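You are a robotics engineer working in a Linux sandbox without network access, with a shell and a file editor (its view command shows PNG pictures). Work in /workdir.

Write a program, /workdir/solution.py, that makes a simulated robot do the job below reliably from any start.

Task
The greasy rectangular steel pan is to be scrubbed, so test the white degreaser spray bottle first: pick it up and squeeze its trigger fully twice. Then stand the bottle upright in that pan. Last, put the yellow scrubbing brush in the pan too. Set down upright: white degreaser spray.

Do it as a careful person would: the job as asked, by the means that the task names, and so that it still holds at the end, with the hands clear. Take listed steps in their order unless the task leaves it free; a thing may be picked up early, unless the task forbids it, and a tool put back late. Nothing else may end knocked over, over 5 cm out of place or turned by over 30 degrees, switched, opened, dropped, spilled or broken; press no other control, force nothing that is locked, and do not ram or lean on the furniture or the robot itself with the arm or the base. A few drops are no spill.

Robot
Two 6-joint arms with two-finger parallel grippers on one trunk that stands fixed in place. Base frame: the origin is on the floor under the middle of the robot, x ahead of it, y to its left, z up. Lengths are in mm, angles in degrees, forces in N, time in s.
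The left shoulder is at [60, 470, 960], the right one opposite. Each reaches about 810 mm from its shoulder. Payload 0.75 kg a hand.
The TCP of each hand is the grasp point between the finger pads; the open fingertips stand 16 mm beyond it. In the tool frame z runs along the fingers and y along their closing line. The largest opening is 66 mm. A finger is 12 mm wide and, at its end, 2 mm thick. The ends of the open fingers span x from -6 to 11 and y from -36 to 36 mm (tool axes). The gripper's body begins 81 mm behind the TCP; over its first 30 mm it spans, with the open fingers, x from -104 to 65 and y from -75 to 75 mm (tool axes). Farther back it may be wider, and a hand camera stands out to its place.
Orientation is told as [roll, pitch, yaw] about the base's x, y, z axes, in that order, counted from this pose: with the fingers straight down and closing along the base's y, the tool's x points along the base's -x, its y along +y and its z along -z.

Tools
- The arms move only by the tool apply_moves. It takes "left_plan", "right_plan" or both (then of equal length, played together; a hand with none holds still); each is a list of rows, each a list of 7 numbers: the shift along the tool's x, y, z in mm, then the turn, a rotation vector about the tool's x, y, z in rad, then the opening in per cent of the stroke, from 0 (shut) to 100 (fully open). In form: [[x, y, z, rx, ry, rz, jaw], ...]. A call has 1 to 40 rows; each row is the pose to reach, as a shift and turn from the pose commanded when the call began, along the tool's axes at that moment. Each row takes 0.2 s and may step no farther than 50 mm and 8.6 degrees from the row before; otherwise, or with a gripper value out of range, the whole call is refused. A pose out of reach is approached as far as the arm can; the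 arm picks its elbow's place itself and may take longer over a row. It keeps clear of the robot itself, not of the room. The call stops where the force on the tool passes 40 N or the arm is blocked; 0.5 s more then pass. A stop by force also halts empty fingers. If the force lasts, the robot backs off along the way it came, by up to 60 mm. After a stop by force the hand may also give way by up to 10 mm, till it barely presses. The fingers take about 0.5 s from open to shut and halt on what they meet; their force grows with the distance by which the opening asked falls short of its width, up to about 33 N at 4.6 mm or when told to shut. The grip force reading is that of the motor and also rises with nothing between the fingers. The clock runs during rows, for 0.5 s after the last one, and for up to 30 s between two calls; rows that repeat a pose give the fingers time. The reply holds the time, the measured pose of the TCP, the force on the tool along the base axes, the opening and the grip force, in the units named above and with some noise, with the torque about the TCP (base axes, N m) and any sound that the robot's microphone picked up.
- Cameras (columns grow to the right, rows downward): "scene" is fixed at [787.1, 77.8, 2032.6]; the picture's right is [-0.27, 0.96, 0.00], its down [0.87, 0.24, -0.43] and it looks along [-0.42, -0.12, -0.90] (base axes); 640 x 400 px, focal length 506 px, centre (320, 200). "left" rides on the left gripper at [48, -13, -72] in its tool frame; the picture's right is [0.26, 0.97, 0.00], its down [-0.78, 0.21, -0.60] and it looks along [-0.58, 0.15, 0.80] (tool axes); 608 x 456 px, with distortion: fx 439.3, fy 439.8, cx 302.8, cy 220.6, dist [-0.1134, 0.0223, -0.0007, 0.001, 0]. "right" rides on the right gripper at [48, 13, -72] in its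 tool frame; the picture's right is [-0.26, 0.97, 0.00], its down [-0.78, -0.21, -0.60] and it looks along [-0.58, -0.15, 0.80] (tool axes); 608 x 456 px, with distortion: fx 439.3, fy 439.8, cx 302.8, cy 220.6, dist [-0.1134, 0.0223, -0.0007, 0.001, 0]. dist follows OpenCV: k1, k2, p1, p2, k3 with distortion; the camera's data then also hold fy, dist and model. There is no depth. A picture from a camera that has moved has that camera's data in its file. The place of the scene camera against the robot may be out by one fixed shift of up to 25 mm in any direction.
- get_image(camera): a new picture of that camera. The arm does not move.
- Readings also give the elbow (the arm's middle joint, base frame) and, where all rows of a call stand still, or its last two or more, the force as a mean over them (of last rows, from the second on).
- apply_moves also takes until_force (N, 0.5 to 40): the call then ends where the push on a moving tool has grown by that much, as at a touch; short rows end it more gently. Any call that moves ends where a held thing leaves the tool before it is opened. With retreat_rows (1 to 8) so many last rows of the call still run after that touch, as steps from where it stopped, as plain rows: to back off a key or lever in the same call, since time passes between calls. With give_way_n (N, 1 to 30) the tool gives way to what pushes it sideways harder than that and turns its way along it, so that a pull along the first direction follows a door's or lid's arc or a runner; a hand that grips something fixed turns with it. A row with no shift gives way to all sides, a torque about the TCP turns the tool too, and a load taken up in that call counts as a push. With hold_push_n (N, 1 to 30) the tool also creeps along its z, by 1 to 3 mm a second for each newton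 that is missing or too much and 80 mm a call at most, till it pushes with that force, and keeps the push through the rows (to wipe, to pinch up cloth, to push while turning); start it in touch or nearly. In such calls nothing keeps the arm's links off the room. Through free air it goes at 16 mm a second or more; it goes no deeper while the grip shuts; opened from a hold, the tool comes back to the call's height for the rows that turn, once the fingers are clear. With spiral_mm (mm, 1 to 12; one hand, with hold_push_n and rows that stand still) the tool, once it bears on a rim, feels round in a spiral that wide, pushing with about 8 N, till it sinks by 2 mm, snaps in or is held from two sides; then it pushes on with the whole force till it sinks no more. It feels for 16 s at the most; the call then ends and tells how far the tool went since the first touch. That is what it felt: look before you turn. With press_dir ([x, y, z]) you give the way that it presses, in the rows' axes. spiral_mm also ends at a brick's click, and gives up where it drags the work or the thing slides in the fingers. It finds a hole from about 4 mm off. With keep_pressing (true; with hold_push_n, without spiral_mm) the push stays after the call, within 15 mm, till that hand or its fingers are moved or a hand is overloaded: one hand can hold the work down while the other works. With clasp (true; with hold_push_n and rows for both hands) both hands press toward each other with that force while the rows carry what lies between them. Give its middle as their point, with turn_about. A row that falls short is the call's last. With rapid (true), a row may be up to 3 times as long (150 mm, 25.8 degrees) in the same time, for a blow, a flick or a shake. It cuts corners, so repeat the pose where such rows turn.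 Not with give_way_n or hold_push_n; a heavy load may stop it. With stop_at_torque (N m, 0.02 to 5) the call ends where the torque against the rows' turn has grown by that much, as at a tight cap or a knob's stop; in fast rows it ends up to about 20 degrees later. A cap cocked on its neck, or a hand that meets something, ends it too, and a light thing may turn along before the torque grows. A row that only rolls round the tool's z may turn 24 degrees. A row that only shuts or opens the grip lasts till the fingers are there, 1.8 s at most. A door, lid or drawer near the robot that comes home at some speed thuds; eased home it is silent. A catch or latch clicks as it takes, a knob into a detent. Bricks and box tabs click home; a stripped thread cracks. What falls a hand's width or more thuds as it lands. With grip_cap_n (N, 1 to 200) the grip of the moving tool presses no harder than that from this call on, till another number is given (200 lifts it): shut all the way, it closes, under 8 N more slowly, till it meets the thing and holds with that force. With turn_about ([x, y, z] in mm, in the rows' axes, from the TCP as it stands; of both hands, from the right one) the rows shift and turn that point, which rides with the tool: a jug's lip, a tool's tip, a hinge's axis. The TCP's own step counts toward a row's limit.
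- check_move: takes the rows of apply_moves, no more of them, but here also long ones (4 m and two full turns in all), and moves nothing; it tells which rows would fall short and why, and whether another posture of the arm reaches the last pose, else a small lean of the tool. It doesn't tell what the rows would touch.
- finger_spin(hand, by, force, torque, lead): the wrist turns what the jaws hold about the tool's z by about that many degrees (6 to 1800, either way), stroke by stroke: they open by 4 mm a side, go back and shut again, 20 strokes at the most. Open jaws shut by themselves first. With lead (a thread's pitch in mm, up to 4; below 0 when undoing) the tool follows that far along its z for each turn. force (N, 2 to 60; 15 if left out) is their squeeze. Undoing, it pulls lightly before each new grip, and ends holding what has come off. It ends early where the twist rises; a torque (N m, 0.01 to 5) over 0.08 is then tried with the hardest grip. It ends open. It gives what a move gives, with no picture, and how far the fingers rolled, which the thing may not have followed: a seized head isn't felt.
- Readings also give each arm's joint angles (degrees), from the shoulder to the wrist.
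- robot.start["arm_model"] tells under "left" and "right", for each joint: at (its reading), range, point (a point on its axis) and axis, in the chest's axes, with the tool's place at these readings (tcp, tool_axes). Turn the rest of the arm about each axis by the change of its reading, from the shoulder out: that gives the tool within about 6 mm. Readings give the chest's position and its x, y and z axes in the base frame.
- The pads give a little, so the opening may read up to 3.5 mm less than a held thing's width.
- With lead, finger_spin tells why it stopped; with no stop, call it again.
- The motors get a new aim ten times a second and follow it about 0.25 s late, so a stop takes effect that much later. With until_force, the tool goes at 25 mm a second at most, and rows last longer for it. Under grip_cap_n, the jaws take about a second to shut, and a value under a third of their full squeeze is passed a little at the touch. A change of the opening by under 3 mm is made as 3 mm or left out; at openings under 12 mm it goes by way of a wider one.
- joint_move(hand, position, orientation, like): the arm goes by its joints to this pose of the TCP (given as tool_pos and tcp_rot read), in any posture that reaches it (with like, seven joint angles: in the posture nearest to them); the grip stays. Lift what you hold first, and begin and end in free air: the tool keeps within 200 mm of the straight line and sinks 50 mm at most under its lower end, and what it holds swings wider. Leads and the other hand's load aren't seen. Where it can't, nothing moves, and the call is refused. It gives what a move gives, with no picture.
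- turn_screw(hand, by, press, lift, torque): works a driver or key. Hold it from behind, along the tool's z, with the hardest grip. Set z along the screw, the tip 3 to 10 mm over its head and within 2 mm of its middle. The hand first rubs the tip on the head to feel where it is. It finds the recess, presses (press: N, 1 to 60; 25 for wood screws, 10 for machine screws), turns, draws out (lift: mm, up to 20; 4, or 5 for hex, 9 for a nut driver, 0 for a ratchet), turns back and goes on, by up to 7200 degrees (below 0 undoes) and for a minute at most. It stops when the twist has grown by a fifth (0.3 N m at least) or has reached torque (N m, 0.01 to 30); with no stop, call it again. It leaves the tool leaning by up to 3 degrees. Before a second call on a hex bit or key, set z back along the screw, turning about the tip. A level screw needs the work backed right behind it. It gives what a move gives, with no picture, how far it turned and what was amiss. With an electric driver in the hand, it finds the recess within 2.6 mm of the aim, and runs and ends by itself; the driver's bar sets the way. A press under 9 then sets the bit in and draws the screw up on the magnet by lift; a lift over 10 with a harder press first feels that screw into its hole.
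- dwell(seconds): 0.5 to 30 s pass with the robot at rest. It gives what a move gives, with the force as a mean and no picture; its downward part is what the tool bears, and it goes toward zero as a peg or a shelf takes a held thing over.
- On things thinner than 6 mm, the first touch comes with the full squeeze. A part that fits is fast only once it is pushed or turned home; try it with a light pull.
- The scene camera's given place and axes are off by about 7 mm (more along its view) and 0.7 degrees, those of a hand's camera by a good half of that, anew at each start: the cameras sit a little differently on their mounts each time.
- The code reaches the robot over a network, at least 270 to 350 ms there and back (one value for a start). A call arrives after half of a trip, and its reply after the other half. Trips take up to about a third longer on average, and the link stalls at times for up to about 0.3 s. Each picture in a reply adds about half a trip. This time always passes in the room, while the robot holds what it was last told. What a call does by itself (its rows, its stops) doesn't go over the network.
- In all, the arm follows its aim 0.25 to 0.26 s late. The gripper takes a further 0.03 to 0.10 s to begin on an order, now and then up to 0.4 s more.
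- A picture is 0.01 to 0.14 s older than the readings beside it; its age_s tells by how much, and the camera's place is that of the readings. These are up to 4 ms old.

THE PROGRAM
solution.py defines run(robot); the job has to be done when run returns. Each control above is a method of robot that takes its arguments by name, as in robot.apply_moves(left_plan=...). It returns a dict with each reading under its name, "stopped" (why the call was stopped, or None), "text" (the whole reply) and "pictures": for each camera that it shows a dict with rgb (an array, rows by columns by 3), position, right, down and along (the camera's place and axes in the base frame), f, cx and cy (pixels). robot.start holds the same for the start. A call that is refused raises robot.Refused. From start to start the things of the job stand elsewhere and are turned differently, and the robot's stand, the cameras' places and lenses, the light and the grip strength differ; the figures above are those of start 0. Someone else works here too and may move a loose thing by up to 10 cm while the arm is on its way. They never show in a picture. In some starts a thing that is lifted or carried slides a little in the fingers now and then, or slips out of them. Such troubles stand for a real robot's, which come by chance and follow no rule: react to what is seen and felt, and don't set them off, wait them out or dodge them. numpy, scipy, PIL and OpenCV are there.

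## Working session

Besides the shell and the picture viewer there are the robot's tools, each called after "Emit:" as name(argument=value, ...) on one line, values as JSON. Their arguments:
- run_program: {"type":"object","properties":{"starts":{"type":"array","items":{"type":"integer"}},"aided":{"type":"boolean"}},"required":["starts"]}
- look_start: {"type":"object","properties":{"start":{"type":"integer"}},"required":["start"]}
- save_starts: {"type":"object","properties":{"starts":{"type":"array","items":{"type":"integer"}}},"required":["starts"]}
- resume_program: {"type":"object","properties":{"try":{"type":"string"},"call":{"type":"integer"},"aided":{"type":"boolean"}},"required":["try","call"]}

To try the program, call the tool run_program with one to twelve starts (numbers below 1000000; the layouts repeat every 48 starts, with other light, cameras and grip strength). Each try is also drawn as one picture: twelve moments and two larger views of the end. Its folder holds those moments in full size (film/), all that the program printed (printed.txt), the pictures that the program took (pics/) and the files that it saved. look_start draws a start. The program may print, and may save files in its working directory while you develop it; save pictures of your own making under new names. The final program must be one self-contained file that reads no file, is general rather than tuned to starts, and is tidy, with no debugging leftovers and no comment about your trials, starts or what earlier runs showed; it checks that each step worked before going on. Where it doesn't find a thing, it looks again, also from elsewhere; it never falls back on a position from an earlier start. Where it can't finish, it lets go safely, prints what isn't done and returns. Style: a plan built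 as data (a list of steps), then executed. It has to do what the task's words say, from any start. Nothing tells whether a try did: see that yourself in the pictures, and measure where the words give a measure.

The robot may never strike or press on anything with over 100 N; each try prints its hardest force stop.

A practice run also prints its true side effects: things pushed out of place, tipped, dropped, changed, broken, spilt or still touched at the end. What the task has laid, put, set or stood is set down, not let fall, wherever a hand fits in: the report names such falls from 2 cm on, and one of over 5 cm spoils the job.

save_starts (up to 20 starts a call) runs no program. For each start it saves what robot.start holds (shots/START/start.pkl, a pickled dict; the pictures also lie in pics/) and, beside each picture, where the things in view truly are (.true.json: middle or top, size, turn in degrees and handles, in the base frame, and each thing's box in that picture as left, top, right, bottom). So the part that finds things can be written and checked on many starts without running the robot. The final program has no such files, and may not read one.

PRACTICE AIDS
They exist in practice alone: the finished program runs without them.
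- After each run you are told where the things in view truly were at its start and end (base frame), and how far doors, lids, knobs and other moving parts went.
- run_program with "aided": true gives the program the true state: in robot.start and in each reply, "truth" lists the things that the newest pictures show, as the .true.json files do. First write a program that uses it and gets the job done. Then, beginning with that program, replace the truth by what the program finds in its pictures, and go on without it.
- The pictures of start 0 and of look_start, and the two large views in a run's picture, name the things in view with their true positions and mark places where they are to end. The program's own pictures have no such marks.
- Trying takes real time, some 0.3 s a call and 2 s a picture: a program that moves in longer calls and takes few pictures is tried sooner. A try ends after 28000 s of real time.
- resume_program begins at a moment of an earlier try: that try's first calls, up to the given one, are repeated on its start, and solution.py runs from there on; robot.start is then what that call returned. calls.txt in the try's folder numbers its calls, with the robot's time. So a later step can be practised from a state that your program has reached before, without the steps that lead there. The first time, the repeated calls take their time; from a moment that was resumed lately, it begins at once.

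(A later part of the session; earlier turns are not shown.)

```bash
cd /workdir/dev; cat src/c_shapes.py src/d_vision.py
```

```text
# ---------------------------------------------------------------- shapes
# A shape is a list of convex parts, each given by its corner points. A thing's origin is
# the middle of its foot; x runs toward the bottle's nozzle or along the brush or the pan.

COUNTER = 855.0
BOTTLE_RADIUS, BOTTLE_HEIGHT = 42.0, 310.0
PAN_HEIGHT, PAN_FLOOR = 100.0, 4.0
PAN_OUTSIDE, PAN_MOUTH, PAN_BOTTOM = np.array([[162.5, 132.5], [147.5, 117.5], [135.0, 105.0]])
BRUSH_HALF, BRUSH_HEIGHT = np.array([82.0, 32.0]), 84.0


def lathe(*rings):
    angles = np.linspace(0, 2 * np.pi, 28, endpoint=False)
    return np.array([(r * np.cos(a), r * np.sin(a), z) for z, r in rings for a in angles])


def plate(half_width, *corners):
    """An x-z polygon, thickened along y."""
    return np.array([(x, y, z) for x, z in corners for y in (-half_width, half_width)], float)


def slab(heights, *corners):
    """An x-y polygon, mirrored in y and thickened along z."""
    return np.array([(x, s * y, z) for x, y in corners for s in (-1, 1) for z in heights], float)


def tube(half_width, half_depth, *path):
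    """An oval tube along an x-z path, as one part for each stretch."""
    path = np.array(path, float)
    across = unit(np.gradient(path, axis=0))[:, ::-1] * (-1, 1)
    angles = np.linspace(0, 2 * np.pi, 12, endpoint=False)
    rings = [[(x + half_depth * np.cos(a) * u, half_width * np.sin(a), z + half_depth * np.cos(a) * v)
              for a in angles] for (x, z), (u, v) in zip(path, across)]
    return [np.array(a + b) for a, b in zip(rings, rings[1:])]


def rounded_rectangle(half, radius, z):
    angles = np.radians([0, 22.5, 45, 67.5, 90])
    return np.array([(sx * (half[0] - radius + radius * np.cos(a)),
                      sy * (half[1] - radius + radius * np.sin(a)), z)
                     for sx in (-1, 1) for sy in (-1, 1) for a in angles])


BOTTLE_BODY = [
    lathe((0, 39), (4, 42), (50, 42), (95, 42), (138, 42), (146, 41.5), (152, 38.8), (191, 20)),
    lathe((191, 20), (215, 16.1)),
    lathe((215, 16.1), (236.6, 19.1), (240.6, 18.5), (252.5, 12.6)),
    lathe((252.5, 16.4), (272, 16.4)),
]
BOTTLE_HEAD = [
    plate(10.2, (-13.3, 272), (11.8, 272), (15.8, 292), (-20.1, 288.5)),
    plate(10.4, (-34.8, 291), (-19, 287.7), (41.6, 294.7), (41, 307), (39, 310), (-22.5, 308.4),
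          (-28.8, 305.7), (-32.5, 299.3)),
    plate(7.2, (41, 295.7), (54.7, 295.7), (54.7, 308.8), (41, 308.8)),
    plate(5.3, (27, 289), (36.1, 288.4), (42.2, 264.5), (34.2, 262.5)),
    plate(5.3, (42.2, 264.5), (34.2, 262.5), (50.7, 237.1), (55.2, 239.6)),
]
BRUSH_PARTS = [
    slab((25.5, 32.5), (-81, 16), (-74, 24), (0, 29.2), (41.6, 31.6), (57, 26.8), (74.5, 12.5), (82, 4)),
    *tube(13.7, 8.5, (-61.5, 32), (-66.5, 58), (-62, 68.5), (-51, 75.5), (0, 75.5), (36.5, 75), (48, 67.6),
          (53, 56.5), (59, 32)),
]


@dataclass(frozen=True, eq=False)
class Look:
    """How a thing shows in a picture."""
    parts: list
    colour: str         # its entry in View.channel
    reverse: float      # worth of an edge whose contrast runs the wrong way
    middle: tuple       # the point that it is turned about in a fit
    inside: list        # points that show its colour


BOTTLE = Look(BOTTLE_BODY + BOTTLE_HEAD, "white", 0.7, (0, 0, 240),
              [(0, 0, z) for z in (30, 70, 150, 180, 210, 240, 300)])
PLAIN_BOTTLE = Look(BOTTLE_BODY, "white", 0.5, (0, 0, 130), BOTTLE.inside)
BRUSH = Look(BRUSH_PARTS, "yellow", 0.0, (0, 0, 60),
             [(x, 0, z) for x in (-45, -15, 15, 45) for z in (35, 75)])
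PAN = Look([rounded_rectangle(PAN_MOUTH, 22, PAN_HEIGHT)], "brown", 0.0, (0, 0, PAN_HEIGHT),
           [(x, y, PAN_HEIGHT) for x in (-100, -35, 35, 100) for y in (-70, 0, 70)])


def finger_parts(opening):
    """Both fingers in the tool's frame."""
    sections = ((16.6, -2.3, 7.7, 0, 1.6), (-45, -22.6, 21, 5.3, 26))
    return [np.array([(x, side * (opening / 2 + y), z) for z, low, high, inner, outer in sections
                      for x in (low, high) for y in (inner, outer)]) for side in (-1, 1)]


FULL_OPENING = 66.0
FINGERS = Look(finger_parts(FULL_OPENING), "black", 0.0, (0, 0, 16), [(0, -37, 8), (0, 37, 8)])


# ---------------------------------------------------------------- vision
# A thing is found by laying its shape's outline over the edges of a picture: a search over
# places and turns first, then a least-squares fit of the pose.

DIRECTIONS = 16
UNSEEN = 0.3


@dataclass
class Sighting:
    pose: np.ndarray
    score: float        # how well the outline lies on edges, 0 to 1
    seen: float         # share of the outline that is in view
    colour: float       # how well the inside has the thing's colour, 0 to 1

    @property
    def worth(self):
        return self.seen * self.score + (1 - self.seen) * 0.5 + 0.3 * (self.colour - 1)


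def sample(image, pixels):
    grid = np.asarray(pixels, np.float32).reshape(len(pixels), -1, 2)
    values = cv2.remap(image, grid, None, cv2.INTER_LINEAR, borderMode=cv2.BORDER_CONSTANT)
    return values.reshape(np.shape(pixels)[:-1] + image.shape[2:])


class View:
    """A picture, freed of distortion and colour cast, with its camera."""

    def __init__(self, picture, camera=None):
        rgb = np.asarray(picture["rgb"], np.float32)
        self.f, self.centre = picture["f"], np.array([picture["cx"], picture["cy"]], float)
        self.camera = self.camera_of(picture) if camera is None else camera
        self.open = np.ones(rgb.shape[:2], np.float32)
        if picture.get("dist") is not None:
            lens = np.array([[self.f, 0, self.centre[0]], [0, picture.get("fy", self.f), self.centre[1]], [0, 0, 1]])
            self.centre = self.centre + 20
            ideal = np.array([[self.f, 0, self.centre[0]], [0, self.f, self.centre[1]], [0, 0, 1]])
            maps = cv2.initUndistortRectifyMap(lens, np.asarray(picture["dist"], float), None, ideal,
                                               (rgb.shape[1] + 40, rgb.shape[0] + 40), cv2.CV_32FC1)
            rgb = cv2.remap(rgb, *maps, cv2.INTER_LINEAR, borderMode=cv2.BORDER_REPLICATE)
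            self.open = cv2.remap(self.open, *maps, cv2.INTER_NEAREST)
        self.open = cv2.erode(self.open, np.ones((5, 5)), borderValue=0)
        some = rgb[::4, ::4].reshape(-1, 3)
        high, low = some.max(1), some.min(1)
        grey = some[(high > 70) & (high < 245) & (high - low < 0.33 * high)]
        if len(grey) > 200:
            rgb = rgb / np.median(grey / grey.mean(1, keepdims=True), axis=0).astype(np.float32)
        self.rgb = rgb
        self.channels = {}

    @staticmethod
    def camera_of(picture):
        axes = np.stack([picture[name] for name in ("right", "down", "along")], axis=1)
        return pose_of(picture["position"], Rotation.from_matrix(axes).as_matrix())

    def project(self, points):
        local = apply(inverse(self.camera), points)
        return self.centre + self.f * local[..., :2] / np.maximum(local[..., 2:], 1.0)

    def ray(self, pixel):
        return self.camera[:3, :3] @ np.append((pixel - self.centre) / self.f, 1.0)

    def at_height(self, pixel, z):
        ray = self.ray(pixel)
        return self.camera[:3, 3] + ray * (z - self.camera[2, 3]) / ray[2]

    def hulls(self, parts, pose):
        """For each part in front of the camera: the corners on its outline, and their pixels."""
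        to_camera = inverse(self.camera) @ pose
        for part in parts:
            local = apply(to_camera, part)
            ahead = local[:, 2] > 0.3 * np.hypot(local[:, 0], local[:, 1]) + 5
            if ahead.sum() >= 3:
                pixels = self.centre + self.f * local[ahead, :2] / local[ahead, 2:]
                order = cv2.convexHull(pixels.astype(np.float32), returnPoints=False)[:, 0]
                if len(order) >= 3:
                    yield part[ahead][order], pixels[order]

    def hide(self, parts, pose, margin):
        """Leaves what lies behind these parts out of all fits."""
        for _, pixels in self.hulls(parts, pose):
            corners = np.round(pixels).astype(np.int32)
            cv2.fillConvexPoly(self.open, corners, 0.0)
            cv2.polylines(self.open, [corners], True, 0.0, 2 * margin)

    def outline(self, parts, pose, count):
        """About `count` points on the outline: in the thing's frame, as pixels, and their normals."""
        hulls = list(self.hulls(parts, pose))
        if not hulls:
            return np.zeros((0, 3)), np.zeros((0, 2)), np.zeros((0, 2))
        sides = [np.roll(pixels, -1, axis=0) - pixels for _, pixels in hulls]
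        corners, starts = (np.concatenate(x) for x in zip(*hulls))
        ends = np.concatenate([np.roll(c, -1, axis=0) for c, _ in hulls])
        first = np.cumsum([0] + [len(s) for s in sides[:-1]])
        sides = np.concatenate(sides)
        normals = unit(sides[:, ::-1] * (1, -1))
        away = np.linalg.norm(starts + sides / 2 - self.centre, axis=1) / self.f
        lengths = np.linalg.norm(sides, axis=1) * (away < 2) + 1e-6
        reached = np.cumsum(lengths)
        count = int(count * (2 if len(hulls) > 1 else 1))
        marks = (np.arange(count) + 0.5) * reached[-1] / count
        side = np.searchsorted(reached, marks)
        share = 1 - ((reached[side] - marks) / lengths[side])[:, None]
        points = corners[side] + share * (ends[side] - corners[side])
        pixels = self.project(apply(pose, points))
        beyond = (pixels + 1.5 * normals[side]) @ normals.T - (starts * normals).sum(1)
        free = (np.maximum.reduceat(beyond, first, axis=1) > 0).all(1)
        return points[free], pixels[free], normals[side][free]

    def channel(self, colour):
        """The gradient of a measure that is high inside such a thing, and its colour's likeness."""
        if colour not in self.channels:
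            red, green, blue = cv2.split(cv2.GaussianBlur(self.rgb, (0, 0), 0.8))
            high, low = np.maximum(np.maximum(red, green), blue), np.minimum(np.minimum(red, green), blue)
            if colour == "white":
                measure = (low + (red + green + blue) / 3) / 8
                likeness = np.clip((low - 50) / 70, 0, 1) * np.clip(2.2 - 8 * (high - low) / (high + 1), 0, 1)
            elif colour == "yellow":
                likeness = (np.minimum(red, green) - blue - 1.2 * np.maximum(abs(red - green) - 0.2 * high, 0)
                            - 2 * np.maximum(green - red, 0)) / (high + 25)
                measure, likeness = 30 * np.clip(likeness, 0.05, 0.4), np.clip(5 * likeness - 0.5, 0, 1)
            elif colour == "brown":
                measure = -14 * np.log(blue + 25)
                likeness = np.clip(8 * (np.minimum(green, red) - blue) / (high + 10), 0, 1) * (red > 1.05 * green)
            else:
                measure, likeness = -14 * np.log(high + 25), np.clip((130 - high) / 50, 0, 1)
            gradient = np.dstack([cv2.Sobel(measure, cv2.CV_32F, *order) / 8 for order in ((1, 0), (0, 1))])
            self.channels[colour] = gradient, cv2.blur(likeness.astype(np.float32), (3, 3))
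        return self.channels[colour]

    @staticmethod
    def edge_worth(gradient, normals, reverse):
        """Strength and likeness (0 to 1) of an outline with these normals, given the gradients."""
        inward = -(gradient[..., 0] * normals[..., 0] + gradient[..., 1] * normals[..., 1])
        aligned = (inward ** 2 / (gradient[..., 0] ** 2 + gradient[..., 1] ** 2 + 0.02)) ** 2
        worth = aligned * np.where(inward > 0, np.float32(1), np.float32(reverse))
        return np.abs(inward) * worth, np.tanh(np.abs(inward) / 0.7) * worth

    def search(self, look, poses, reach, stride):
        """Slides each pose's outline by up to `reach` pixels; gives (worth, pose, shift), best first."""
        gradient, likeness = self.channel(look.colour)
        steps = int(reach // stride)
        rim = 2 * steps + 2
        maps = []
        for angle in np.arange(DIRECTIONS) * 2 * np.pi / DIRECTIONS:
            worth = self.edge_worth(gradient, np.float32([np.cos(angle), np.sin(angle)]), look.reverse)[1]
            worth = cv2.dilate(cv2.blur(worth, (2, 2)), np.ones((stride + 1, stride + 1)))
            maps.append(np.where(self.open > 0, cv2.blur(worth, (stride + 1, stride + 1)), UNSEEN))
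        maps.append(np.where(self.open > 0, likeness, 0.7))
        maps = [np.pad(m[::stride, ::stride], rim, constant_values=UNSEEN if i < DIRECTIONS else 0.7)
                for i, m in enumerate(maps)]
        limit = np.array(maps[0].shape[::-1]) - steps - 1

        def slide(pixels, layers):
            total = np.zeros((2 * steps + 1, 2 * steps + 1), np.float32)
            for (u, v), layer in zip(np.clip(np.round(pixels / stride).astype(int) + rim, steps, limit), layers):
                total += maps[layer][v - steps:v + steps + 1, u - steps:u + steps + 1]
            return total / len(pixels)

        found = []
        for pose in poses:
            _, pixels, normals = self.outline(look.parts, pose, 110)
            if len(pixels):
                layers = np.round(np.arctan2(normals[:, 1], normals[:, 0]) * DIRECTIONS / (2 * np.pi)).astype(int)
                total = slide(pixels, layers % DIRECTIONS)
                total += 0.3 * slide(self.project(apply(pose, look.inside)), itertools.repeat(DIRECTIONS))
                v, u = np.unravel_index(total.argmax(), total.shape)
                found.append((total[v, u], pose, (np.array([u, v]) - steps) * stride))
        return sorted(found, key=lambda f: -f[0])

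    def fit(self, look, pose, slack, reaches=(8, 5, 3, 3)):
        """Draws the pose onto the nearest edges. slack: expected error along and about x, y, z."""
        gradient, likeness = self.channel(look.colour)
        spread = np.concatenate([slack[:3], np.radians(slack[3:])])
        moved = np.zeros(6)
        for reach in reaches:
            points, pixels, normals = self.outline(look.parts, pose, 260)
            shown = sample(self.open, pixels) > 0.99 if len(pixels) else np.zeros(0, bool)
            if shown.sum() < 12:
                return Sighting(pose, 0.0, 0.0, 0.0)
            points, pixels, normals = apply(pose, points[shown]), pixels[shown], normals[shown]
            offsets = np.linspace(-reach, reach, 4 * reach + 1)
            across = sample(gradient, pixels[:, None] + offsets[:, None] * normals[:, None])
            strength, worth = self.edge_worth(across, normals[:, None], look.reverse)
            peak = np.zeros(strength.shape, bool)
            peak[:, 1:-1] = (strength[:, 1:-1] >= strength[:, :-2]) & (strength[:, 1:-1] > strength[:, 2:])
            best = (peak * worth * strength ** 0.3 * np.exp(-(offsets / reach) ** 2)).argmax(1)
            rows = np.arange(len(best))
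            gaps, trust = offsets[best], (worth * peak)[rows, best]
            middle = apply(pose, look.middle)
            nudges = [np.broadcast_to(e, points.shape) for e in np.eye(3)]
            nudges += [np.cross(e, points - middle) for e in np.eye(3)]
            slopes = np.stack([((self.project(points + 1e-3 * n) - pixels) * normals).sum(1) / 1e-3
                               for n in nudges], axis=1)
            step = np.zeros(6)
            for width in np.linspace(0.6 * reach, 0.25 * reach, 5):
                weights = 0.1 * trust / (1 + ((gaps - slopes @ step) / width) ** 2) ** 2
                step = np.linalg.solve(slopes.T @ (weights[:, None] * slopes) + np.diag(spread ** -2.0),
                                       slopes.T @ (weights * gaps) - moved / spread ** 2)
            moved += step
            pose = shifted(turned(pose, turn_matrix(step[3:]), middle), step[:3])
        near = np.abs(offsets - (slopes @ step)[:, None]) <= 1.3
        inside = self.project(apply(pose, look.inside))
        clear = sample(self.open, inside) > 0.99
        colour = sample(likeness, inside[clear]).mean() if clear.any() else 0.7
        return Sighting(pose, float((worth * near * peak).max(1).mean()), float(shown.mean()), float(colour))


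def slid_on_level(view, look, pose, shift):
    """The pose moved on its level so that it shows `shift` pixels away."""
    middle = apply(pose, look.middle)
    return shifted(pose, view.at_height(view.project(middle) + shift, middle[2]) - middle)


def best_of(sightings):
    return max(sightings, key=lambda s: s.worth, default=None)


WORK_AREA = np.array([[200.0, -600.0], [800.0, 500.0]])
ON_LEVEL = np.array([30, 30, 25, 0.3, 0.3, 20.0])


def colour_patches(view, look, z, least_area):
    """Middles, on the level z, of the larger patches of a thing's colour in the work area."""
    mask = cv2.morphologyEx((view.channel(look.colour)[1] > 0.5).astype(np.uint8), cv2.MORPH_OPEN, np.ones((3, 3)))
    _, _, stats, middles = cv2.connectedComponentsWithStats(mask)
    scale = (view.camera[2, 3] - z) / view.f
    places = [view.at_height(middle, z) for middle, stat in zip(middles[1:], stats[1:])
              if stat[cv2.CC_STAT_AREA] * scale ** 2 > least_area]
    return [p for p in places if (p[:2] > WORK_AREA[0]).all() and (p[:2] < WORK_AREA[1]).all()]


def find_among(view, look, poses, reach, tries):
    found = view.search(look, poses, reach, 2)[:tries]
    return best_of(view.fit(look, slid_on_level(view, look, pose, shift), ON_LEVEL, (5, 3, 3))
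                   for _, pose, shift in found)


def area_cells(size):
    return [(x, y) for x in np.arange(WORK_AREA[0, 0] + size / 2, WORK_AREA[1, 0], size)
            for y in np.arange(WORK_AREA[0, 1] + size / 2, WORK_AREA[1, 1], size)]


def find_pan(view):
    poses = [standing(x, y, COUNTER, yaw) for x, y in area_cells(200) for yaw in range(0, 180, 8)]
    return find_among(view, PAN, poses, 56, 6)


def find_brush(view):
    poses = [standing(x, y, COUNTER, yaw) for x, y, _ in colour_patches(view, BRUSH, COUNTER + 55, 1200)
             for yaw in range(0, 360, 10)]
    return find_among(view, BRUSH, poses, 24, 8)


def find_bottle(view):
    bodies = view.search(PLAIN_BOTTLE, [standing(x, y, COUNTER, 0) for x, y in area_cells(100)], 28, 2)
    places = []
    for _, pose, shift in bodies:
        pose = slid_on_level(view, PLAIN_BOTTLE, pose, shift)
        if len(places) < 5 and all(distance(pose, other) > 25 for other in places):
            places.append(pose)
    poses = [place @ standing(0, 0, 0, yaw) for place in places for yaw in range(0, 360, 10)]
    return find_among(view, BOTTLE, poses, 8, 12)


def find_near(view, look, expected, yaws, slack, tilts=(0,)):
    """Looks in a hand camera's picture for a thing within about `slack` mm of where it is expected."""
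    middle = apply(expected, look.middle)
    sight = middle - view.camera[:3, 3]
    span = np.linalg.norm(sight)
    depths = np.linspace(-slack, slack, 2 * int(round(slack / span / 0.07)) + 1) if slack > 0.035 * span else [0]
    poses = [shifted(turned(expected @ standing(0, 0, 0, yaw), turn_matrix(np.radians(tilt) * unit(sight)), middle),
                     depth * unit(sight)) for yaw in yaws for depth in depths for tilt in tilts]
    sightings = []
    for _, pose, shift in view.search(look, poses, min(view.f * (slack / span + 0.09), 200), 4)[:8]:
        middle = apply(pose, look.middle)
        depth = apply(inverse(view.camera), middle)[2]
        place = view.camera[:3, 3] + depth * view.ray(view.project(middle) + shift)
        sightings.append(view.fit(look, shifted(pose, place - middle), np.array([15, 15, 15, 4, 4, 15.0]),
                                  (12, 8, 5, 3, 3)))
    return best_of(sightings)
```

```bash
cd /workdir/dev; cat src/e_space.py src/f_robot.py src/g_room.py
```

```text
# ---------------------------------------------------------------- clearance
# A solid is a list of boxes (low corner, high corner, radius added all round). What moves is
# checked as a cloud of points against such boxes.

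BOTTLE_SOLID = [((0, 0, 10), (0, 0, 140), BOTTLE_RADIUS), ((0, 0, 140), (0, 0, 265), 19),
                ((-35, -10, 272), (55, 10, BOTTLE_HEIGHT), 0), ((30, -5, 237), (55, 5, 290), 0)]
BRUSH_SOLID = [((-62, -12, 0), (62, 12, 15), 20), ((-62, -5, 33), (55, 5, BRUSH_HEIGHT - 9), 9)]
PAN_SOLID = [box for low, high, inside in ((0, 50, PAN_BOTTOM + 3), (50, PAN_HEIGHT, PAN_MOUTH - 3))
             for s in (-1, 1) for box in (
                 ((s * inside[0], -PAN_OUTSIDE[1], low), (s * PAN_OUTSIDE[0], PAN_OUTSIDE[1], high), 0),
                 ((-PAN_OUTSIDE[0], s * inside[1], low), (PAN_OUTSIDE[0], s * PAN_OUTSIDE[1], high), 0))]
SOLID = {"bottle": BOTTLE_SOLID, "brush": BRUSH_SOLID, "pan": PAN_SOLID}
LOOK = {"bottle": BOTTLE, "brush": BRUSH, "pan": PAN}
GRIPPER_SOLID = [((-38, -77, -110), (25, 77, -70), 0), ((-118, -25, -150), (-38, 25, -88), 0),
                 ((25, -32, -105), (68, 32, -68), 0), ((-42, -42, -215), (38, 42, -110), 0)]
LINK_RADIUS = 45.0


def finger_solid(opening):
    return [((-half, side * opening / 2, back), (half, side * (opening / 2 + thick), front), 0) for side in (-1, 1)
            for back, front, half, thick in ((-8, 16, 9, 8), (-38, -8, 18, 20), (-70, -38, 27, 30))]


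def corners_of(low, high, radius=0):
    low, high = np.minimum(low, high) - radius, np.maximum(low, high) + radius
    return np.array(list(itertools.product(*zip(low, high))), float)


def cloud_of(solid, spacing=32):
    """Points along the edges of a solid's boxes."""
    points = []
    for low, high, _ in solid:
        marks = [np.linspace(a, b, int(abs(b - a) // spacing) + 2) for a, b in zip(low, high)]
        points += [p for p in itertools.product(*marks) if sum(v in ends for v, *ends in zip(p, low, high)) >= 2]
    return np.array(points, float)


HAND_CLOUD = cloud_of(GRIPPER_SOLID + finger_solid(FULL_OPENING))
CLOUD = {"bottle": np.concatenate([lathe((0, 42), (50, 42), (100, 42), (146, 42), (191, 20))[::2], *BOTTLE_HEAD]),
         "brush": slab((0, 16, 33), (-81, 16), (-74, 24), (-40, 27), (0, 29), (42, 32), (70, 17), (82, 4))}


def link_pose(start, end):
    """A frame at `start` whose x runs to `end`."""
    along = end - start
    rise = np.degrees(np.arctan2(along[2], np.hypot(*along[:2])))
    return pose_of(start, spin("z", heading(along)) @ spin("y", -rise))


def arm_solids(hand, posture, opening):
    """An arm as a list of (solid, pose)."""
    tool, elbow, wrist = forward(hand, posture)
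    return [(GRIPPER_SOLID + finger_solid(opening), tool),
            ([((0, 0, 0), (FOREARM, 0, 0), LINK_RADIUS)], link_pose(elbow, wrist)),
            ([((0, 0, 0), (UPPER_ARM, 0, 0), LINK_RADIUS)], link_pose(shoulder(hand), elbow))]


class Obstacles:
    def __init__(self, solids):
        boxes = [(pose, np.array(low, float), np.array(high, float), radius)
                 for solid, pose in solids for low, high, radius in solid]
        self.axes = np.array([pose[:3, :3] for pose, _, _, _ in boxes])
        self.middles = np.array([apply(pose, (low + high) / 2) for pose, low, high, _ in boxes])[:, None]
        self.halves = np.array([abs(high - low) / 2 for _, low, high, _ in boxes])[:, None]
        self.radii = np.array([radius for _, _, _, radius in boxes])[:, None]

    def gaps(self, points):
        """For each point, how far it is from the nearest box; below zero inside one."""
        beyond = np.abs((points - self.middles) @ self.axes) - self.halves
        outside = np.linalg.norm(np.maximum(beyond, 0), axis=2)
        return (outside + np.minimum(beyond.max(2), 0) - self.radii).min(0)

    def gap(self, cloud, pose):
        return self.gaps(apply(pose, cloud)).min()

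    def arm_gap(self, hand, posture, cloud=HAND_CLOUD):
        tool, elbow, wrist = forward(hand, posture)
        forearm = np.linspace(elbow, wrist, 7)
        gaps = self.gaps(np.concatenate([forearm, apply(tool, cloud)]))
        return min(gaps[:7].min() - LINK_RADIUS, gaps[7:].min())


def joint_path(hand, start, goal):
    """The postures on the way when all joints turn evenly from one posture to another."""
    return list(np.linspace(start, goal, int(np.abs(goal - start).max() // 3) + 2))


def line_path(hand, start, goal):
    """The postures that take the tool straight from a posture to a pose; None if out of reach."""
    origin, path = forward(hand, start)[0], [start]
    count = int(max(distance(origin, goal) / 10, angle_between(origin, goal) / 2)) + 1
    for share in np.arange(1, count + 1) / count:
        posture = nearest_posture(hand, blend(origin, goal, share), path[-1])
        if posture is None or np.abs(posture - path[-1]).max() > 60:
            return None
        path.append(posture)
    return path


def level_path(hand, start, goal):
    """Like joint_path, but the wrist keeps a load's tilt; None where it can't."""
    first, last = forward(hand, start)[0], forward(hand, goal)[0]
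    count = int(max(np.abs(goal - start)[:3].max(), angle_between(first, last)) / 1.5) + 1
    path = [start]
    for share in np.arange(1, count + 1) / count:
        wrist, axes = forward(hand, start + share * (goal - start))[2], blend(first, last, share)[:3, :3]
        posture = nearest_posture(hand, pose_of(wrist + HAND * axes[:, 2], axes), path[-1])
        if posture is None or np.abs(posture - path[-1]).max() > 60:
            return None
        path.append(posture)
    return path


def free_route(hand, start, goal, fields, cloud, join, roomy):
    """The legs of a way between two postures that keeps `roomy` mm from all obstacles, or the roomiest found.

    Near its ends the way may be as close to something as these are."""
    ends = [(forward(hand, posture)[0], [field.arm_gap(hand, posture, cloud) for field in fields])
            for posture in (start, goal)]

    def shortfall(leg, enough):
        worst = 0.0
        for posture in leg:
            tool = forward(hand, posture)[0]
            for k, field in enumerate(fields):
                wanted = min(roomy, *(gaps[k] - 4 + 0.15 * distance(tool, end) for end, gaps in ends))
                worst = max(worst, wanted - field.arm_gap(hand, posture, cloud))
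            if worst >= enough:
                break
        return worst

    def stops_near(posture):
        tool = forward(hand, posture)[0]
        stops = [nearest_posture(hand, shifted(backed(tool, back), up * UP), posture)
                 for up, back in ((50, 0), (100, 0), (60, 80), (200, 60), (200, 160))]
        return [stop for stop in stops if stop is not None]

    leaving, arriving = stops_near(start), stops_near(goal)
    folded = [np.array([posture[0], *PARKED[1:]]) for posture in (start, goal)]
    routes = [[]] + [[stop] for stop in arriving + leaving] + [[a, b] for a in leaving for b in arriving]
    if join is joint_path:
        routes += [folded[:1], folded[1:], folded] + [[a, *folded, b] for a in leaving for b in arriving]
    least, best = np.inf, None
    for stops in routes:
        legs, worst = [[start]], 0.0
        for stop in [*stops, goal]:
            legs.append(join(hand, legs[-1][-1], stop))
            worst = np.inf if legs[-1] is None else max(worst, shortfall(legs[-1], least))
            if worst >= least:
                break
        else:
            least, best = worst - 2, legs[1:]
            if least <= 0:
                break
    if least > 0.7 * roomy:
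        raise Setback(f"the {hand} arm finds no free way")
    return best

# ---------------------------------------------------------------- robot

# A soft joint hangs below its aim by SAG times the weight on it, and trails the aim in the sense
# of its last motion by STICK plus STICK_BY_WEIGHT times that weight. Moves aim ahead by as much.
MASSES = np.array([0.3, 0.5, 0.5])      # at the elbow, the wrist and the tool, kg
LOAD = {None: 0.0, "brush": 0.05, "bottle": 0.45}
SAG = np.array([0, 2.5, 1.1, 3.0, 3.0, 0])
STICK = np.array([0.12, 0.35, 0.4, 0.2, 0.25, 0.2])
STICK_BY_WEIGHT = np.array([0, 1.2, 0.2, 0, 0, 0])
EMPTY_OPENING = 12.0


class Arm:
    def __init__(self, rig, hand):
        self.rig, self.hand = rig, hand
        self.jaw = 100.0
        self.held, self.grip = None, None       # what it holds, and the tool's pose in that thing's frame
        self.way_out = []                       # the poses that take the hand back out from a thing
        self.sense = np.zeros(6)                # how each joint moved last, -1 to 1
        self.lead = self.lag(self.posture)      # how far the joints' aims are ahead of them
        self.mount = None                       # the camera's pose in the tool's frame

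    def reading(self, name):
        return self.rig.readings[f"{self.hand}_{name}"]

    @property
    def pose(self):
        turn = Rotation.from_euler("xyz", self.reading("tcp_rot"), degrees=True).as_matrix()
        return pose_of(self.reading("tool_pos"), turn @ FINGERS_DOWN)

    @property
    def posture(self):
        joints = np.delete(self.reading("joint angles"), 2)
        exact = nearest_posture(self.hand, self.pose, joints)
        return exact if exact is not None and np.abs(exact - joints).max() < 3 else joints

    @property
    def opening(self):
        return self.reading("opening")

    @property
    def load_pose(self):
        return self.pose @ inverse(self.grip)

    @property
    def cloud(self):
        """Points of the hand and of what it holds, in the tool's frame."""
        if self.held is None:
            return HAND_CLOUD
        return np.concatenate([HAND_CLOUD, apply(inverse(self.grip), CLOUD[self.held])])

    def lag(self, posture):
        def energy(joints):
            tool, elbow, wrist = forward(self.hand, joints)
            return (MASSES @ (elbow[2], wrist[2], tool[2, 3]) + LOAD[self.held] * tool[2, 3]) / 1000

        level = energy(posture)
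        weight = np.array([energy(posture + nudge) - level for nudge in np.degrees(1e-3) * np.eye(6)]) / 1e-3
        return SAG * weight + self.sense * (STICK + STICK_BY_WEIGHT * np.abs(weight))

    def aim_for(self, posture, coming_from):
        """The pose to command so that the arm comes to rest in this posture."""
        self.sense = np.clip(self.sense + (posture - coming_from) / 0.15, -1, 1)
        self.lead = self.lag(posture)
        return forward(self.hand, posture + self.lead)[0]

    def follow(self, path, pace):
        """Plays a path of postures smoothly, at up to `pace` mm a row."""
        path = np.array(path)
        places = np.array([forward(self.hand, posture)[0][:3, 3] for posture in path])
        effort = np.maximum(np.linalg.norm(np.diff(places, axis=0), axis=1) / pace,
                            np.abs(np.diff(path, axis=0)).max(1) / min(0.4 * pace, 5))
        effort = np.concatenate([[0], np.cumsum(effort + 1e-6)])
        share = np.linspace(0, 1, int(1.3 * effort[-1]) + 3)
        marks = effort[-1] * (share - 0.3 * np.sin(2 * np.pi * share) / (2 * np.pi))
        steps = np.stack([np.interp(marks, effort, joint) for joint in path.T], axis=1)
        aims = [forward(self.hand, steps[0] + self.lead)[0]]
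        early = path[0] - (path[min(2, len(path) - 1)] - path[0])
        for posture, before in zip(steps, [early, *steps]):
            aim, last = self.aim_for(posture, before), aims[-1]
            parts = int(max(distance(last, aim) / 30, angle_between(last, aim) / 7.5)) + 1
            aims += [blend(last, aim, (k + 1) / parts) for k in range(parts)]
        aims.append(aims[-1])
        for first in range(0, len(aims) - 1, 40):
            moves = [inverse(aims[first]) @ aim for aim in aims[first + 1:first + 41]]
            rows = [[*move[:3, 3].tolist(), *turn_vector(move[:3, :3]).tolist(), self.jaw] for move in moves]
            self.rig.call("apply_moves", **{f"{self.hand}_plan": rows})

    def move(self, *goals, pace=20.0):
        """Takes the tool straight from pose to pose."""
        path = [self.posture]
        for goal in goals:
            leg = line_path(self.hand, path[-1], goal)
            if leg is None:
                raise Setback(f"a pose is out of the {self.hand} arm's reach")
            path += leg[1:]
        self.follow(path, pace)

    def settle(self, goal, within, pace=20.0):
        """Moves to a pose, and again while the joints' friction leaves the tool too far from it."""
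        for _ in range(3):
            self.move(goal, pace=pace)
            if distance(self.pose, goal) <= within:
                break

    def swing(self, posture, splits=3):
        """Goes by the joints to a posture."""
        start, sense, lead = self.posture, self.sense, self.lead
        aim = self.aim_for(posture, start)
        with warnings.catch_warnings(action="ignore"):
            angles = Rotation.from_matrix(aim[:3, :3] @ FINGERS_DOWN).as_euler("xyz", degrees=True)
        try:
            self.rig.call("joint_move", hand=self.hand, position=aim[:3, 3].tolist(),
                          orientation=angles.tolist(), like=np.insert(posture, 2, 0).tolist())
        except self.rig.robot.Refused as refusal:
            self.sense, self.lead = sense, lead
            if not splits:
                raise Setback(f"the {self.hand} arm can't swing there: {refusal}") from None
            self.swing((start + posture) / 2, splits - 1)
            self.swing(posture, splits - 1)

    def set_jaw(self, opening, rows=2):
        """Opens or shuts the fingers (opening in mm) and gives the reply."""
        self.jaw = float(np.clip(100 * opening / FULL_OPENING, 0, 100))
        return self.rig.call("apply_moves", **{f"{self.hand}_plan": [[0, 0, 0, 0, 0, 0, self.jaw]] * rows})

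    def calibrate(self, picture):
        """Finds how the camera really sits from where the open fingers show in its picture."""
        view = View(picture, inverse(self.pose) @ View.camera_of(picture))
        axes = view.camera[:3, :3]
        _, pose, shift = view.search(FINGERS, [pose_of(d * axes[:, 2]) for d in range(-12, 13, 4)], 40, 2)[0]
        guess = shifted(pose, axes[:, :2] @ shift * 100 / view.f)
        fingers = view.fit(FINGERS, guess, np.array([8, 8, 8, 0.3, 0.3, 0.3]), (12, 8, 8, 5, 3, 3))
        self.mount = inverse(fingers.pose) @ view.camera
        return fingers.score

    def look(self):
        picture = self.rig.picture(self.hand)
        view = View(picture, self.pose @ self.mount)
        view.hide(finger_parts(self.opening), self.pose, 8)
        return view


class Rig:
    """The robot with its newest readings."""

    def __init__(self, robot):
        self.robot, self.readings = robot, dict(robot.start)
        self.arms = {hand: Arm(self, hand) for hand in SIDE}

    def call(self, name, **arguments):
        reply = getattr(self.robot, name)(**arguments)
        self.readings.update(reply)
        for arm in self.arms.values():
            if arm.held and arm.opening < EMPTY_OPENING:
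                lost, arm.held = arm.held, None
                raise Setback(f"the {lost} slipped out of the {arm.hand} hand")
        if reply.get("stopped"):
            raise Setback(f"a move was stopped: {reply['stopped']}")
        return reply

    def picture(self, camera):
        return self.call("get_image", camera=camera)["pictures"][camera]

    def other(self, arm):
        return self.arms[OTHER[arm.hand]]

    def holding(self, name):
        return next((arm for arm in self.arms.values() if arm.held == name), None)


# ---------------------------------------------------------------- what is where

FINDERS = {"pan": find_pan, "bottle": find_bottle, "brush": find_brush}
GOOD_SCORE = 0.5
COUNTER_SOLID = [((150, -1000, COUNTER - 200), (1200, 1000, COUNTER), 0)]


class Room:
    """The things' poses in the scene camera's frame, and how each hand's readings are off against it."""

    def __init__(self, rig):
        self.rig, self.poses = rig, {}
        self.camera_error = None
        self.biases = {}

    def bias(self, hand):
        return self.biases.get(hand, self.biases.get(OTHER[hand], np.zeros(3)))

    def scene_pose(self, name):
        arm = self.rig.holding(name)
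        return shifted(arm.load_pose, -self.bias(arm.hand)) if arm else self.poses.get(name)

    def pose(self, name, hand):
        """A thing's pose by one hand's readings."""
        return shifted(self.scene_pose(name), self.bias(hand))

    def in_pan(self, name):
        if name not in self.poses or "pan" not in self.poses:
            return False
        inside = inverse(self.poses["pan"]) @ self.poses[name]
        return (np.abs(apply(inside, LOOK[name].middle)[:2]) < PAN_BOTTOM - 15).all()

    def solids(self, hand, without=()):
        """The counter, the things and the other arm by one hand's readings, as a list of (solid, pose)."""
        arm, other = self.rig.arms[hand], self.rig.arms[OTHER[hand]]
        solids = [(SOLID[name], self.scene_pose(name)) for name in SOLID
                  if name not in without and name != arm.held and self.scene_pose(name) is not None]
        if "counter" not in without:
            solids.append((COUNTER_SOLID, np.eye(4)))
        if "arm" not in without:
            solids += [(solid, shifted(pose, -self.bias(other.hand)))
                       for solid, pose in arm_solids(other.hand, other.posture, other.opening)]
        return [(solid, shifted(pose, self.bias(hand))) for solid, pose in solids]

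    def unseen(self, hand):
        """Where other things may stand: tall ones beyond the pan and along the wall, low ones at the back."""
        boxes = [((800, -1000, COUNTER), (1200, 1000, 1700), 0), ((560, -1000, COUNTER), (1200, 1000, COUNTER + 50), 0)]
        if "pan" in self.poses:
            outline = apply(self.poses["pan"], rounded_rectangle(PAN_OUTSIDE, 30, 0))
            back, middle = max(outline[:, 0].max(), 550), outline[:, 1].mean()
            boxes.append(((back, middle - 150, COUNTER), (1200, middle + 200, COUNTER + 200), 0))
            boxes.append(((back + 70, middle - 200, COUNTER), (1200, middle + 200, COUNTER + 250), 0))
        return [(boxes, pose_of(self.bias(hand)))]

    def overview(self, picture=None):
        """The scene camera's view, without what the arms hide."""
        picture = picture or self.rig.picture("scene")
        view = View(picture, shifted(View.camera_of(picture), -(self.camera_error or 0.0) * UP))
        for arm in self.rig.arms.values():
            for solid, pose in arm_solids(arm.hand, arm.posture, arm.opening):
                view.hide([corners_of(*box) for box in solid], shifted(pose, -self.bias(arm.hand)),
                          3 if arm.hand in self.biases else 8)
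        return view

    def survey(self, view=None):
        """Looks where the things stand now; one that is neither seen nor hidden is forgotten."""
        view = view or self.overview()
        for name, finder in FINDERS.items():
            if self.rig.holding(name):
                view.hide(LOOK[name].parts, self.scene_pose(name), 4)
        for name, finder in FINDERS.items():
            if self.rig.holding(name):
                continue
            found = finder(view)
            if name == "pan" and self.camera_error is None and found and found.score > 0.7 and found.seen > 0.8:
                self.camera_error = found.pose[2, 3] - COUNTER
                view.camera = shifted(view.camera, -self.camera_error * UP)
                found.pose = shifted(found.pose, -self.camera_error * UP)
            if name in self.poses:
                still = view.fit(LOOK[name], self.poses[name], np.array([4, 4, 3, 0.3, 0.3, 2]), (3, 3))
                if found is None or found.worth < still.worth + 0.08 or found.score < GOOD_SCORE:
                    if still.seen > 0.4 and still.score < 0.7 * GOOD_SCORE:
                        del self.poses[name]
                    continue
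            if found and found.score > GOOD_SCORE and found.seen > 0.4:
                self.poses[name] = self.set_level(view, name, found.pose)
        return view

    def set_level(self, view, name, pose):
        """A fitted pose, slid along the line of sight until it stands on the counter or in the pan."""
        self.poses[name] = pose
        level = COUNTER + (PAN_FLOOR if name != "pan" and self.in_pan(name) else 0)
        middle = apply(pose, LOOK[name].middle)
        middle = view.at_height(view.project(middle), level + LOOK[name].middle[2])
        return standing(middle[0], middle[1], level, yaw_of(pose))

    def sight(self, arm, name, expected, slack, yaws=(0,)):
        """A thing's pose by a hand's camera, or None where it is not about where it is expected."""
        view = arm.look()
        if arm.held and arm.held != name:
            view.hide(LOOK[arm.held].parts, arm.load_pose, 14)
        found = find_near(view, LOOK[name], expected, yaws, slack, (-4, 0, 4) if slack > 12 else (0,))
        if found is None or found.score < 0.45 or found.seen < 0.15:
            return None
        return found.pose

    def check_over_pan(self, arm):
        """Corrects a hand's bias by how what it holds stands to the pan in the scene camera's picture."""
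        name, view = arm.held, self.overview()
        expected = self.scene_pose(name)
        found = view.search(LOOK[name], [expected], 14, 1)
        pose = slid_on_level(view, LOOK[name], expected, found[0][2])
        held = view.fit(LOOK[name], pose, np.array([15, 15, 3, 3, 3, 5]), (5, 3, 3))
        self.survey(view)
        if "pan" not in self.poses:
            raise Setback("the pan is no longer seen")
        if held.score > 0.6 and held.seen > 0.45:
            self.biases[arm.hand] = self.bias(arm.hand) + (expected - held.pose)[:3, 3] * (1, 1, 0)
        return held
```

```bash
cd /workdir/dev; cat src/h_plans.py
```

```text
# ---------------------------------------------------------------- choosing grips and places
# Every choice is the cheapest of a set of candidates; the cost grows as an arm nears its limits
# or a gap gets narrow, and is infinite where it can't be done.

WAIST, HOLD_DIP = 215.0, -8.0
BRUSH_DIPS = (88, 74, 60, 48)
OVER_RIM = PAN_HEIGHT + 32
BOTTLE_GIRTH = ((150, 195, 215, 235, 320, 350), (42, 22, 22, 55, 55, 0))     # heights, and its reach there
SECOND_PICK = 3.0       # the cost of setting a thing down on the way to take it anew


def over(value, limit, scale):
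    return (max(0.0, value - limit) / scale) ** 2


def tightness(gap, roomy=28.0, least=6.0):
    return np.inf if gap < least else over(-gap, -roomy, 0.4 * (roomy - least))


def easiest_posture(hand, pose):
    """The posture with the least roll; fingers that point upward never have the wrist rolled over."""
    usable = [p for p in postures(hand, pose, 8) if pose[2, 2] < 0 or p[4] < 0 or abs(p[3]) < 45]
    return min(usable, key=lambda p: abs(p[3]) + 0.3 * abs(p[5]), default=None)


def strain(hand, pose):
    span = stretch(hand, pose)
    posture = easiest_posture(hand, pose) if span < 590 else None
    if posture is None:
        return np.inf
    roll, bend, hand_roll = np.abs(posture[3:])
    return (over(span, 530, 45) + over(-span, -300, 50) + over(roll, 45, 60) + over(hand_roll, 100, 50)
            + over(bend, 85 if posture[4] > 0 else 55, 35) + over(-bend, -16, 9))


def waist_grip(bearing):
    """The tool's pose in the bottle's frame when it holds the waist of the neck."""
    return tool_pose((0, 0, WAIST), bearing, HOLD_DIP) @ pose_of((0, 0, 4))


def grip_bearing(grip):
    return int(wrap(10 * round(heading(grip[:3, 2]) / 10)))


def waist_approach(grip):
    ahead = unit(grip[:3, 2] * (1, 1, 0))
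    return [shifted(grip, -gap * ahead) for gap in (135, 80, 45, 0)]


def handle_grip(end, dip):
    """The tool's pose in the brush's frame when it holds the middle of the handle."""
    return tool_pose((-5, 0, 70), end, dip)


def handle_approach(grip):
    return [grip @ pose_of((35, 0, -105)), grip @ pose_of((8, 0, -55)), grip]


def trigger_pose(side, yaw, across, depth, lower=0.0):
    """The tool's pose in the bottle's frame with one finger before the trigger and one behind the collar.

    `yaw` turns the fingers from square toward the bottle's back, `across` is the offset of their middle
    toward the trigger, and `depth` is how far their tips are past the bottle's axis."""
    return tool_pose((0, 0, 258), -side * (90 + yaw), 18) @ pose_of((lower - 2.7, side * across, depth - 16.6))


def trigger_approach(side):
    """Trigger and collar together fill the open fingers, so the fingers go in aslant."""
    return [trigger_pose(side, 42, 11.5, depth, lower) for depth, lower in ((-125, 22), (-80, 6), (-48, 0), (-20, 0), (7, 0))]


def trigger_seat(side):
    return trigger_pose(side, 10, 14, 11)


APPROACH = {"bottle": waist_approach, "brush": handle_approach}


class Planner:
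    """Choices for one hand, given where things stand now."""

    def __init__(self, room, hand):
        self.room, self.hand = room, hand
        self.floor = COUNTER + room.bias(hand)[2]
        self.pan = room.pose("pan", hand)
        self.unseen = Obstacles(room.unseen(hand))

    @cache
    def around(self, name, *without):
        """What is in the way of handling a thing; by the brush's turn the bottle has left the counter."""
        gone = () if self.room.in_pan("bottle") else ("bottle",)
        return Obstacles(self.room.solids(self.hand, ("arm", name, *gone, *without)))

    def bearings(self, place, widest):
        radial = 10 * round(heading(place - shoulder(self.hand)) / 10)
        return range(radial - widest, radial + widest + 1, 10)

    def handling(self, tools, *without):
        """The cost of taking the hand through some poses."""
        cost = max(strain(self.hand, tool) for tool in tools)
        if cost == np.inf:
            return cost
        joints = [easiest_posture(self.hand, tool) for tool in tools]
        gap = min(self.around(*without).arm_gap(self.hand, posture) for posture in joints)
        doubt = min(self.unseen.gap(HAND_CLOUD, tool) for tool in tools)
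        return cost + tightness(gap) + min(over(-doubt, -15, 15), 8)

    def hover(self, name, goal):
        """The tool's pose above a goal with the thing over the pan's rim; a brush may lean for more reach."""
        tool = shifted(goal, OVER_RIM * UP)
        outward = unit((goal[:3, 3] - shoulder(self.hand)) * (1, 1, 0))
        for lean in (0, 8, 16, 24) if name == "brush" else (0,):
            leaning = turned(tool, turn_matrix(np.radians(lean) * np.cross(outward, UP)), tool[:3, 3])
            leaning = shifted(leaning, 1.3 * lean * UP)
            if stretch(self.hand, leaning) < 578:
                break
        return leaning

    def taking(self, name, pose, grip):
        stages = APPROACH[name](grip)
        cost = self.handling([pose @ stages[0], pose @ stages[-1]], name)
        return max(cost, strain(self.hand, self.hover(name, pose @ grip)))

    def putting(self, name, pose, grip, *without):
        cost = self.handling([pose @ grip, self.hover(name, pose @ grip)], name, *without)
        return cost + min(over(-self.unseen.gap(CLOUD[name], shifted(pose, 55 * UP)), -10, 15), 8)

    # -- where to hold the bottle for the other hand

    @cached_property
    def stations(self):
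        """(cost, place) of the places for the bottle's foot, low over the counter or else over the rim."""
        found = []
        for x, y in itertools.product((330, 380, 430), range(-200, 251, 50)):
            below = self.around("bottle", "counter").gap(CLOUD["bottle"][:56], standing(x, y, self.floor, 0))
            outside = (np.abs(apply(inverse(self.pan), (x, y, 0))[:2]) > PAN_MOUTH).any()
            if below > 25 and outside:
                found.append((0.0, (x, y, self.floor + 55)))
            found.append((1.0 if below > 10 else 2.0, (x, y, self.floor + OVER_RIM)))
        return found

    @cache
    def holding_at(self, place, bearing):
        return strain(self.hand, standing(*place, 0) @ waist_grip(bearing))

    @cache
    def squeezing_at(self, place, yaw):
        """(cost, side) for the other hand to work the trigger of a bottle that is held like this."""
        bottle, hand = standing(*place, yaw), OTHER[self.hand]
        side = 1 if apply(inverse(bottle), shoulder(hand))[1] > 0 else -1
        stages = trigger_approach(side)
        return max(strain(hand, bottle @ tool) for tool in (stages[0], stages[-1], trigger_seat(side))), side

    @staticmethod
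    @cache
    def crowding(held_at, side):
        """The cost of the two hands' nearness to each other at the bottle."""
        holder = Obstacles([(GRIPPER_SOLID + finger_solid(32), waist_grip(held_at))])
        gap = min(holder.gap(HAND_CLOUD, tool) for tool in (trigger_approach(side)[-1], trigger_seat(side)))
        return tightness(gap, 18, 8)

    @cache
    def station(self, held_at):
        """(cost, the bottle's pose, the side to come from) for squeezing, given the bearing of the grip."""
        best = (np.inf, None, None)
        for cost, place in self.stations:
            for bearing in self.bearings(place, 60):
                holding = cost + self.holding_at(place, bearing)
                if holding < best[0]:
                    yaw = wrap(bearing - held_at)
                    squeezing, side = self.squeezing_at(place, yaw)
                    total = holding + squeezing + self.crowding(held_at, side)
                    if total < best[0]:
                        best = (total, standing(*place, yaw), side)
        return best

    # -- where to put things

    def counter_places(self):
        return [np.array([x, y, self.floor]) for x in (320, 350, 390, 440) for y in range(-280, 121, 30)
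                if (np.abs(apply(inverse(self.pan), (x, y, 0))[:2]) > PAN_OUTSIDE).any()]

    def room_for(self, name, pose):
        """The cost of a place on the counter by its nearness to the other things and to the front edge."""
        foot = CLOUD[name][CLOUD[name][:, 2] <= PAN_HEIGHT]
        gap = min(self.around(name, "counter").gap(foot, shifted(pose, up * UP)) for up in (0, 60))
        return tightness(gap, 35, 12) + over(-apply(pose, foot)[:, 0].min(), -280, 20)

    @cache
    def brush_places(self, dip):
        """(cost, the brush's pose, the points swept on the way down) in the empty pan, cheapest first."""
        found, grip = [], handle_grip(0, dip)
        cloud = np.concatenate([apply(inverse(grip), CLOUD["brush"]), HAND_CLOUD])
        for yaw in range(0, 360, 15):
            spare = PAN_BOTTOM - np.abs(CLOUD["brush"] @ spin("z", yaw).T).max(0)[:2]
            for margin, x, y in itertools.product((22, 10), (-1, 0, 1), (-1, 0, 1)):
                offset = np.maximum(spare - margin, 0) * (x, y)
                pose = self.pan @ standing(*offset, PAN_FLOOR, yaw)
                ahead = abs(wrap(yaw_of(pose) - heading(pose[:3, 3] - shoulder(self.hand))))
                if (x or y) and ahead < (125 if dip > 80 else 80) and stretch(self.hand, pose @ grip) < 590:
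                    cost = self.putting("brush", pose, grip, "bottle") + tightness(min(spare - abs(offset)), 22, 0)
                    if cost < np.inf:
                        way = (blend(pose @ grip, self.hover("brush", pose @ grip), share) for share in (0, 0.5, 1))
                        found.append((cost, pose, np.concatenate([apply(tool, cloud) for tool in way])))
        return sorted(found, key=lambda place: place[0])

    def brush_place(self, foot, dip):
        """(cost, the brush's pose) of the best place beside a bottle with this foot, for a grip at end 0."""
        best = (np.inf, None)
        for cost, pose, swept in self.brush_places(dip):
            if cost >= best[0]:
                break
            gap = (np.hypot(*(swept - foot)[:, :2].T) - np.interp(swept[:, 2] - foot[2], *BOTTLE_GIRTH)).min()
            best = min(best, (cost + tightness(gap, 32, 8), pose), key=lambda b: b[0])
        return best

    @cache
    def brush_grip(self, dip):
        """(cost, grip) for taking the brush from where it lies."""
        return self.brush_grip_at(self.room.pose("brush", self.hand), dip)

    def brush_grip_at(self, pose, dip):
        return min(((self.taking("brush", pose, handle_grip(end, dip)), handle_grip(end, dip)) for end in (0, 180)),
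                   key=lambda option: option[0])


class Choices:
    """Choices that weigh both hands and the steps still to come."""

    def __init__(self, room):
        self.room = room
        self.planners = {hand: Planner(room, hand) for hand in SIDE}

    def for_other(self, hand, pose):
        """A pose by one hand's readings, told by the other's."""
        return shifted(pose, self.room.bias(OTHER[hand]) - self.room.bias(hand))

    @cache
    def brush_stop(self, hand, dip, next_dip):
        """(cost, pose) for laying the brush on the counter, held at end 0, for the other hand to take."""
        giver, taker, best = self.planners[hand], self.planners[OTHER[hand]], (np.inf, None)
        for place in giver.counter_places():
            between = heading(place - shoulder(hand)) + SIDE[hand] * np.array([0, 20, 40, 60, 80, -20])
            for yaw in 15 * np.round(between / 15):
                pose = standing(*place, yaw)
                handed = self.for_other(hand, pose)
                if (stretch(hand, pose @ handle_grip(0, dip)) < 590
                        and min(stretch(taker.hand, handed @ handle_grip(end, next_dip)) for end in (0, 180)) < 590):
                    cost = giver.room_for("brush", pose)
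                    if cost < best[0]:
                        cost += giver.putting("brush", pose, handle_grip(0, dip))
                    if cost < best[0]:
                        best = min(best, (cost + taker.brush_grip_at(handed, next_dip)[0], pose), key=lambda b: b[0])
        return best

    @cache
    def brush_fetch(self, hand, dip):
        """(cost, the hand that takes it first, that grip) for getting the brush into a hand at this dip."""
        if "brush" not in self.room.poses:
            return 0.0, hand, None
        cost, grip = self.planners[hand].brush_grip(dip)
        best = (cost, hand, grip)
        for first_dip in BRUSH_DIPS[:3]:
            cost, grip = self.planners[OTHER[hand]].brush_grip(first_dip)
            if cost + SECOND_PICK < best[0]:
                cost += SECOND_PICK + self.brush_stop(OTHER[hand], first_dip, dip)[0]
                best = min(best, (cost, OTHER[hand], grip), key=lambda b: b[0])
        return best

    def brush_way(self, foot):
        """(cost, the hand that puts it, its dip) for getting the brush into the pan beside the bottle's foot."""
        options = sorted((planner.brush_place(foot + self.room.bias(hand), dip)[0], hand, dip)
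                         for hand, planner in self.planners.items() for dip in BRUSH_DIPS)
        best = (np.inf, None, None)
        for cost, hand, dip in options:
            if cost < best[0]:
                best = min(best, (cost + self.brush_fetch(hand, dip)[0], hand, dip), key=lambda b: b[0])
        return best

    @cache
    def bottle_place(self, hand):
        """(cost, place, bearing) for standing the bottle in the pan with room left for the brush."""
        planner, best = self.planners[hand], (np.inf, None, None)
        for margin, x, y in itertools.product((24, 12), (-1, -0.5, 0, 0.5, 1), (-1, 0, 1)):
            place = apply(planner.pan, (*(PAN_BOTTOM - BOTTLE_RADIUS - margin) * (x, y), PAN_FLOOR))
            cost, bearing = min((planner.putting("bottle", standing(*place, 0), waist_grip(bearing)), bearing)
                                for bearing in planner.bearings(place, 10))
            cost += tightness(margin, 24, 0)
            if cost < best[0] and (abs(x) == 1 or y):
                cost += min(self.brush_way(place - self.room.bias(hand))[0], 30)
                best = min(best, (cost, place, bearing), key=lambda b: b[0])
        return best

    def bottle_use(self, hand, held_at, squeeze):
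        """The cost of what is still to be done with the bottle in this grip."""
        return (self.planners[hand].station(held_at)[0] if squeeze else 0.0) + self.bottle_place(hand)[0]

    def cost_anew(self):
        """About what is still to be done with the bottle costs if it is first set down and taken anew."""
        return 2 * SECOND_PICK + min(self.bottle_place(hand)[0] for hand in SIDE)

    def bottle_grip(self, poses, squeeze):
        """(cost, hand, grip) for taking the bottle, given its pose by each hand's readings."""
        best = (np.inf, None, None)
        for hand, pose in poses.items():
            planner = self.planners[hand]
            for bearing in planner.bearings(pose[:3, 3], 60):
                grip = waist_grip(grip_bearing(waist_grip(bearing - yaw_of(pose))))
                cost = planner.taking("bottle", pose, grip)
                if cost < best[0]:
                    cost += min(self.bottle_use(hand, grip_bearing(grip), squeeze), self.cost_anew())
                    best = min(best, (cost, hand, grip), key=lambda b: b[0])
        return best

    def bottle_stop(self, hand, grip, squeeze):
        """(cost, pose) for standing the held bottle on the counter so that it is best taken anew."""
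        planner, options = self.planners[hand], []
        for place in planner.counter_places()[::2]:
            for bearing in planner.bearings(place, 60)[::3]:
                pose = standing(*place, bearing - heading(grip[:3, 2]))
                options.append((planner.room_for("bottle", pose) + planner.putting("bottle", pose, grip), pose))
        least = min(self.bottle_place(hand)[0] for hand in SIDE)
        best = (np.inf, None)
        for cost, pose in sorted(options, key=lambda option: option[0])[:60]:
            if cost + least + 1 < best[0]:
                cost += SECOND_PICK + self.bottle_grip({hand: pose, OTHER[hand]: self.for_other(hand, pose)}, squeeze)[0]
                best = min(best, (cost, pose), key=lambda b: b[0])
        return best
```

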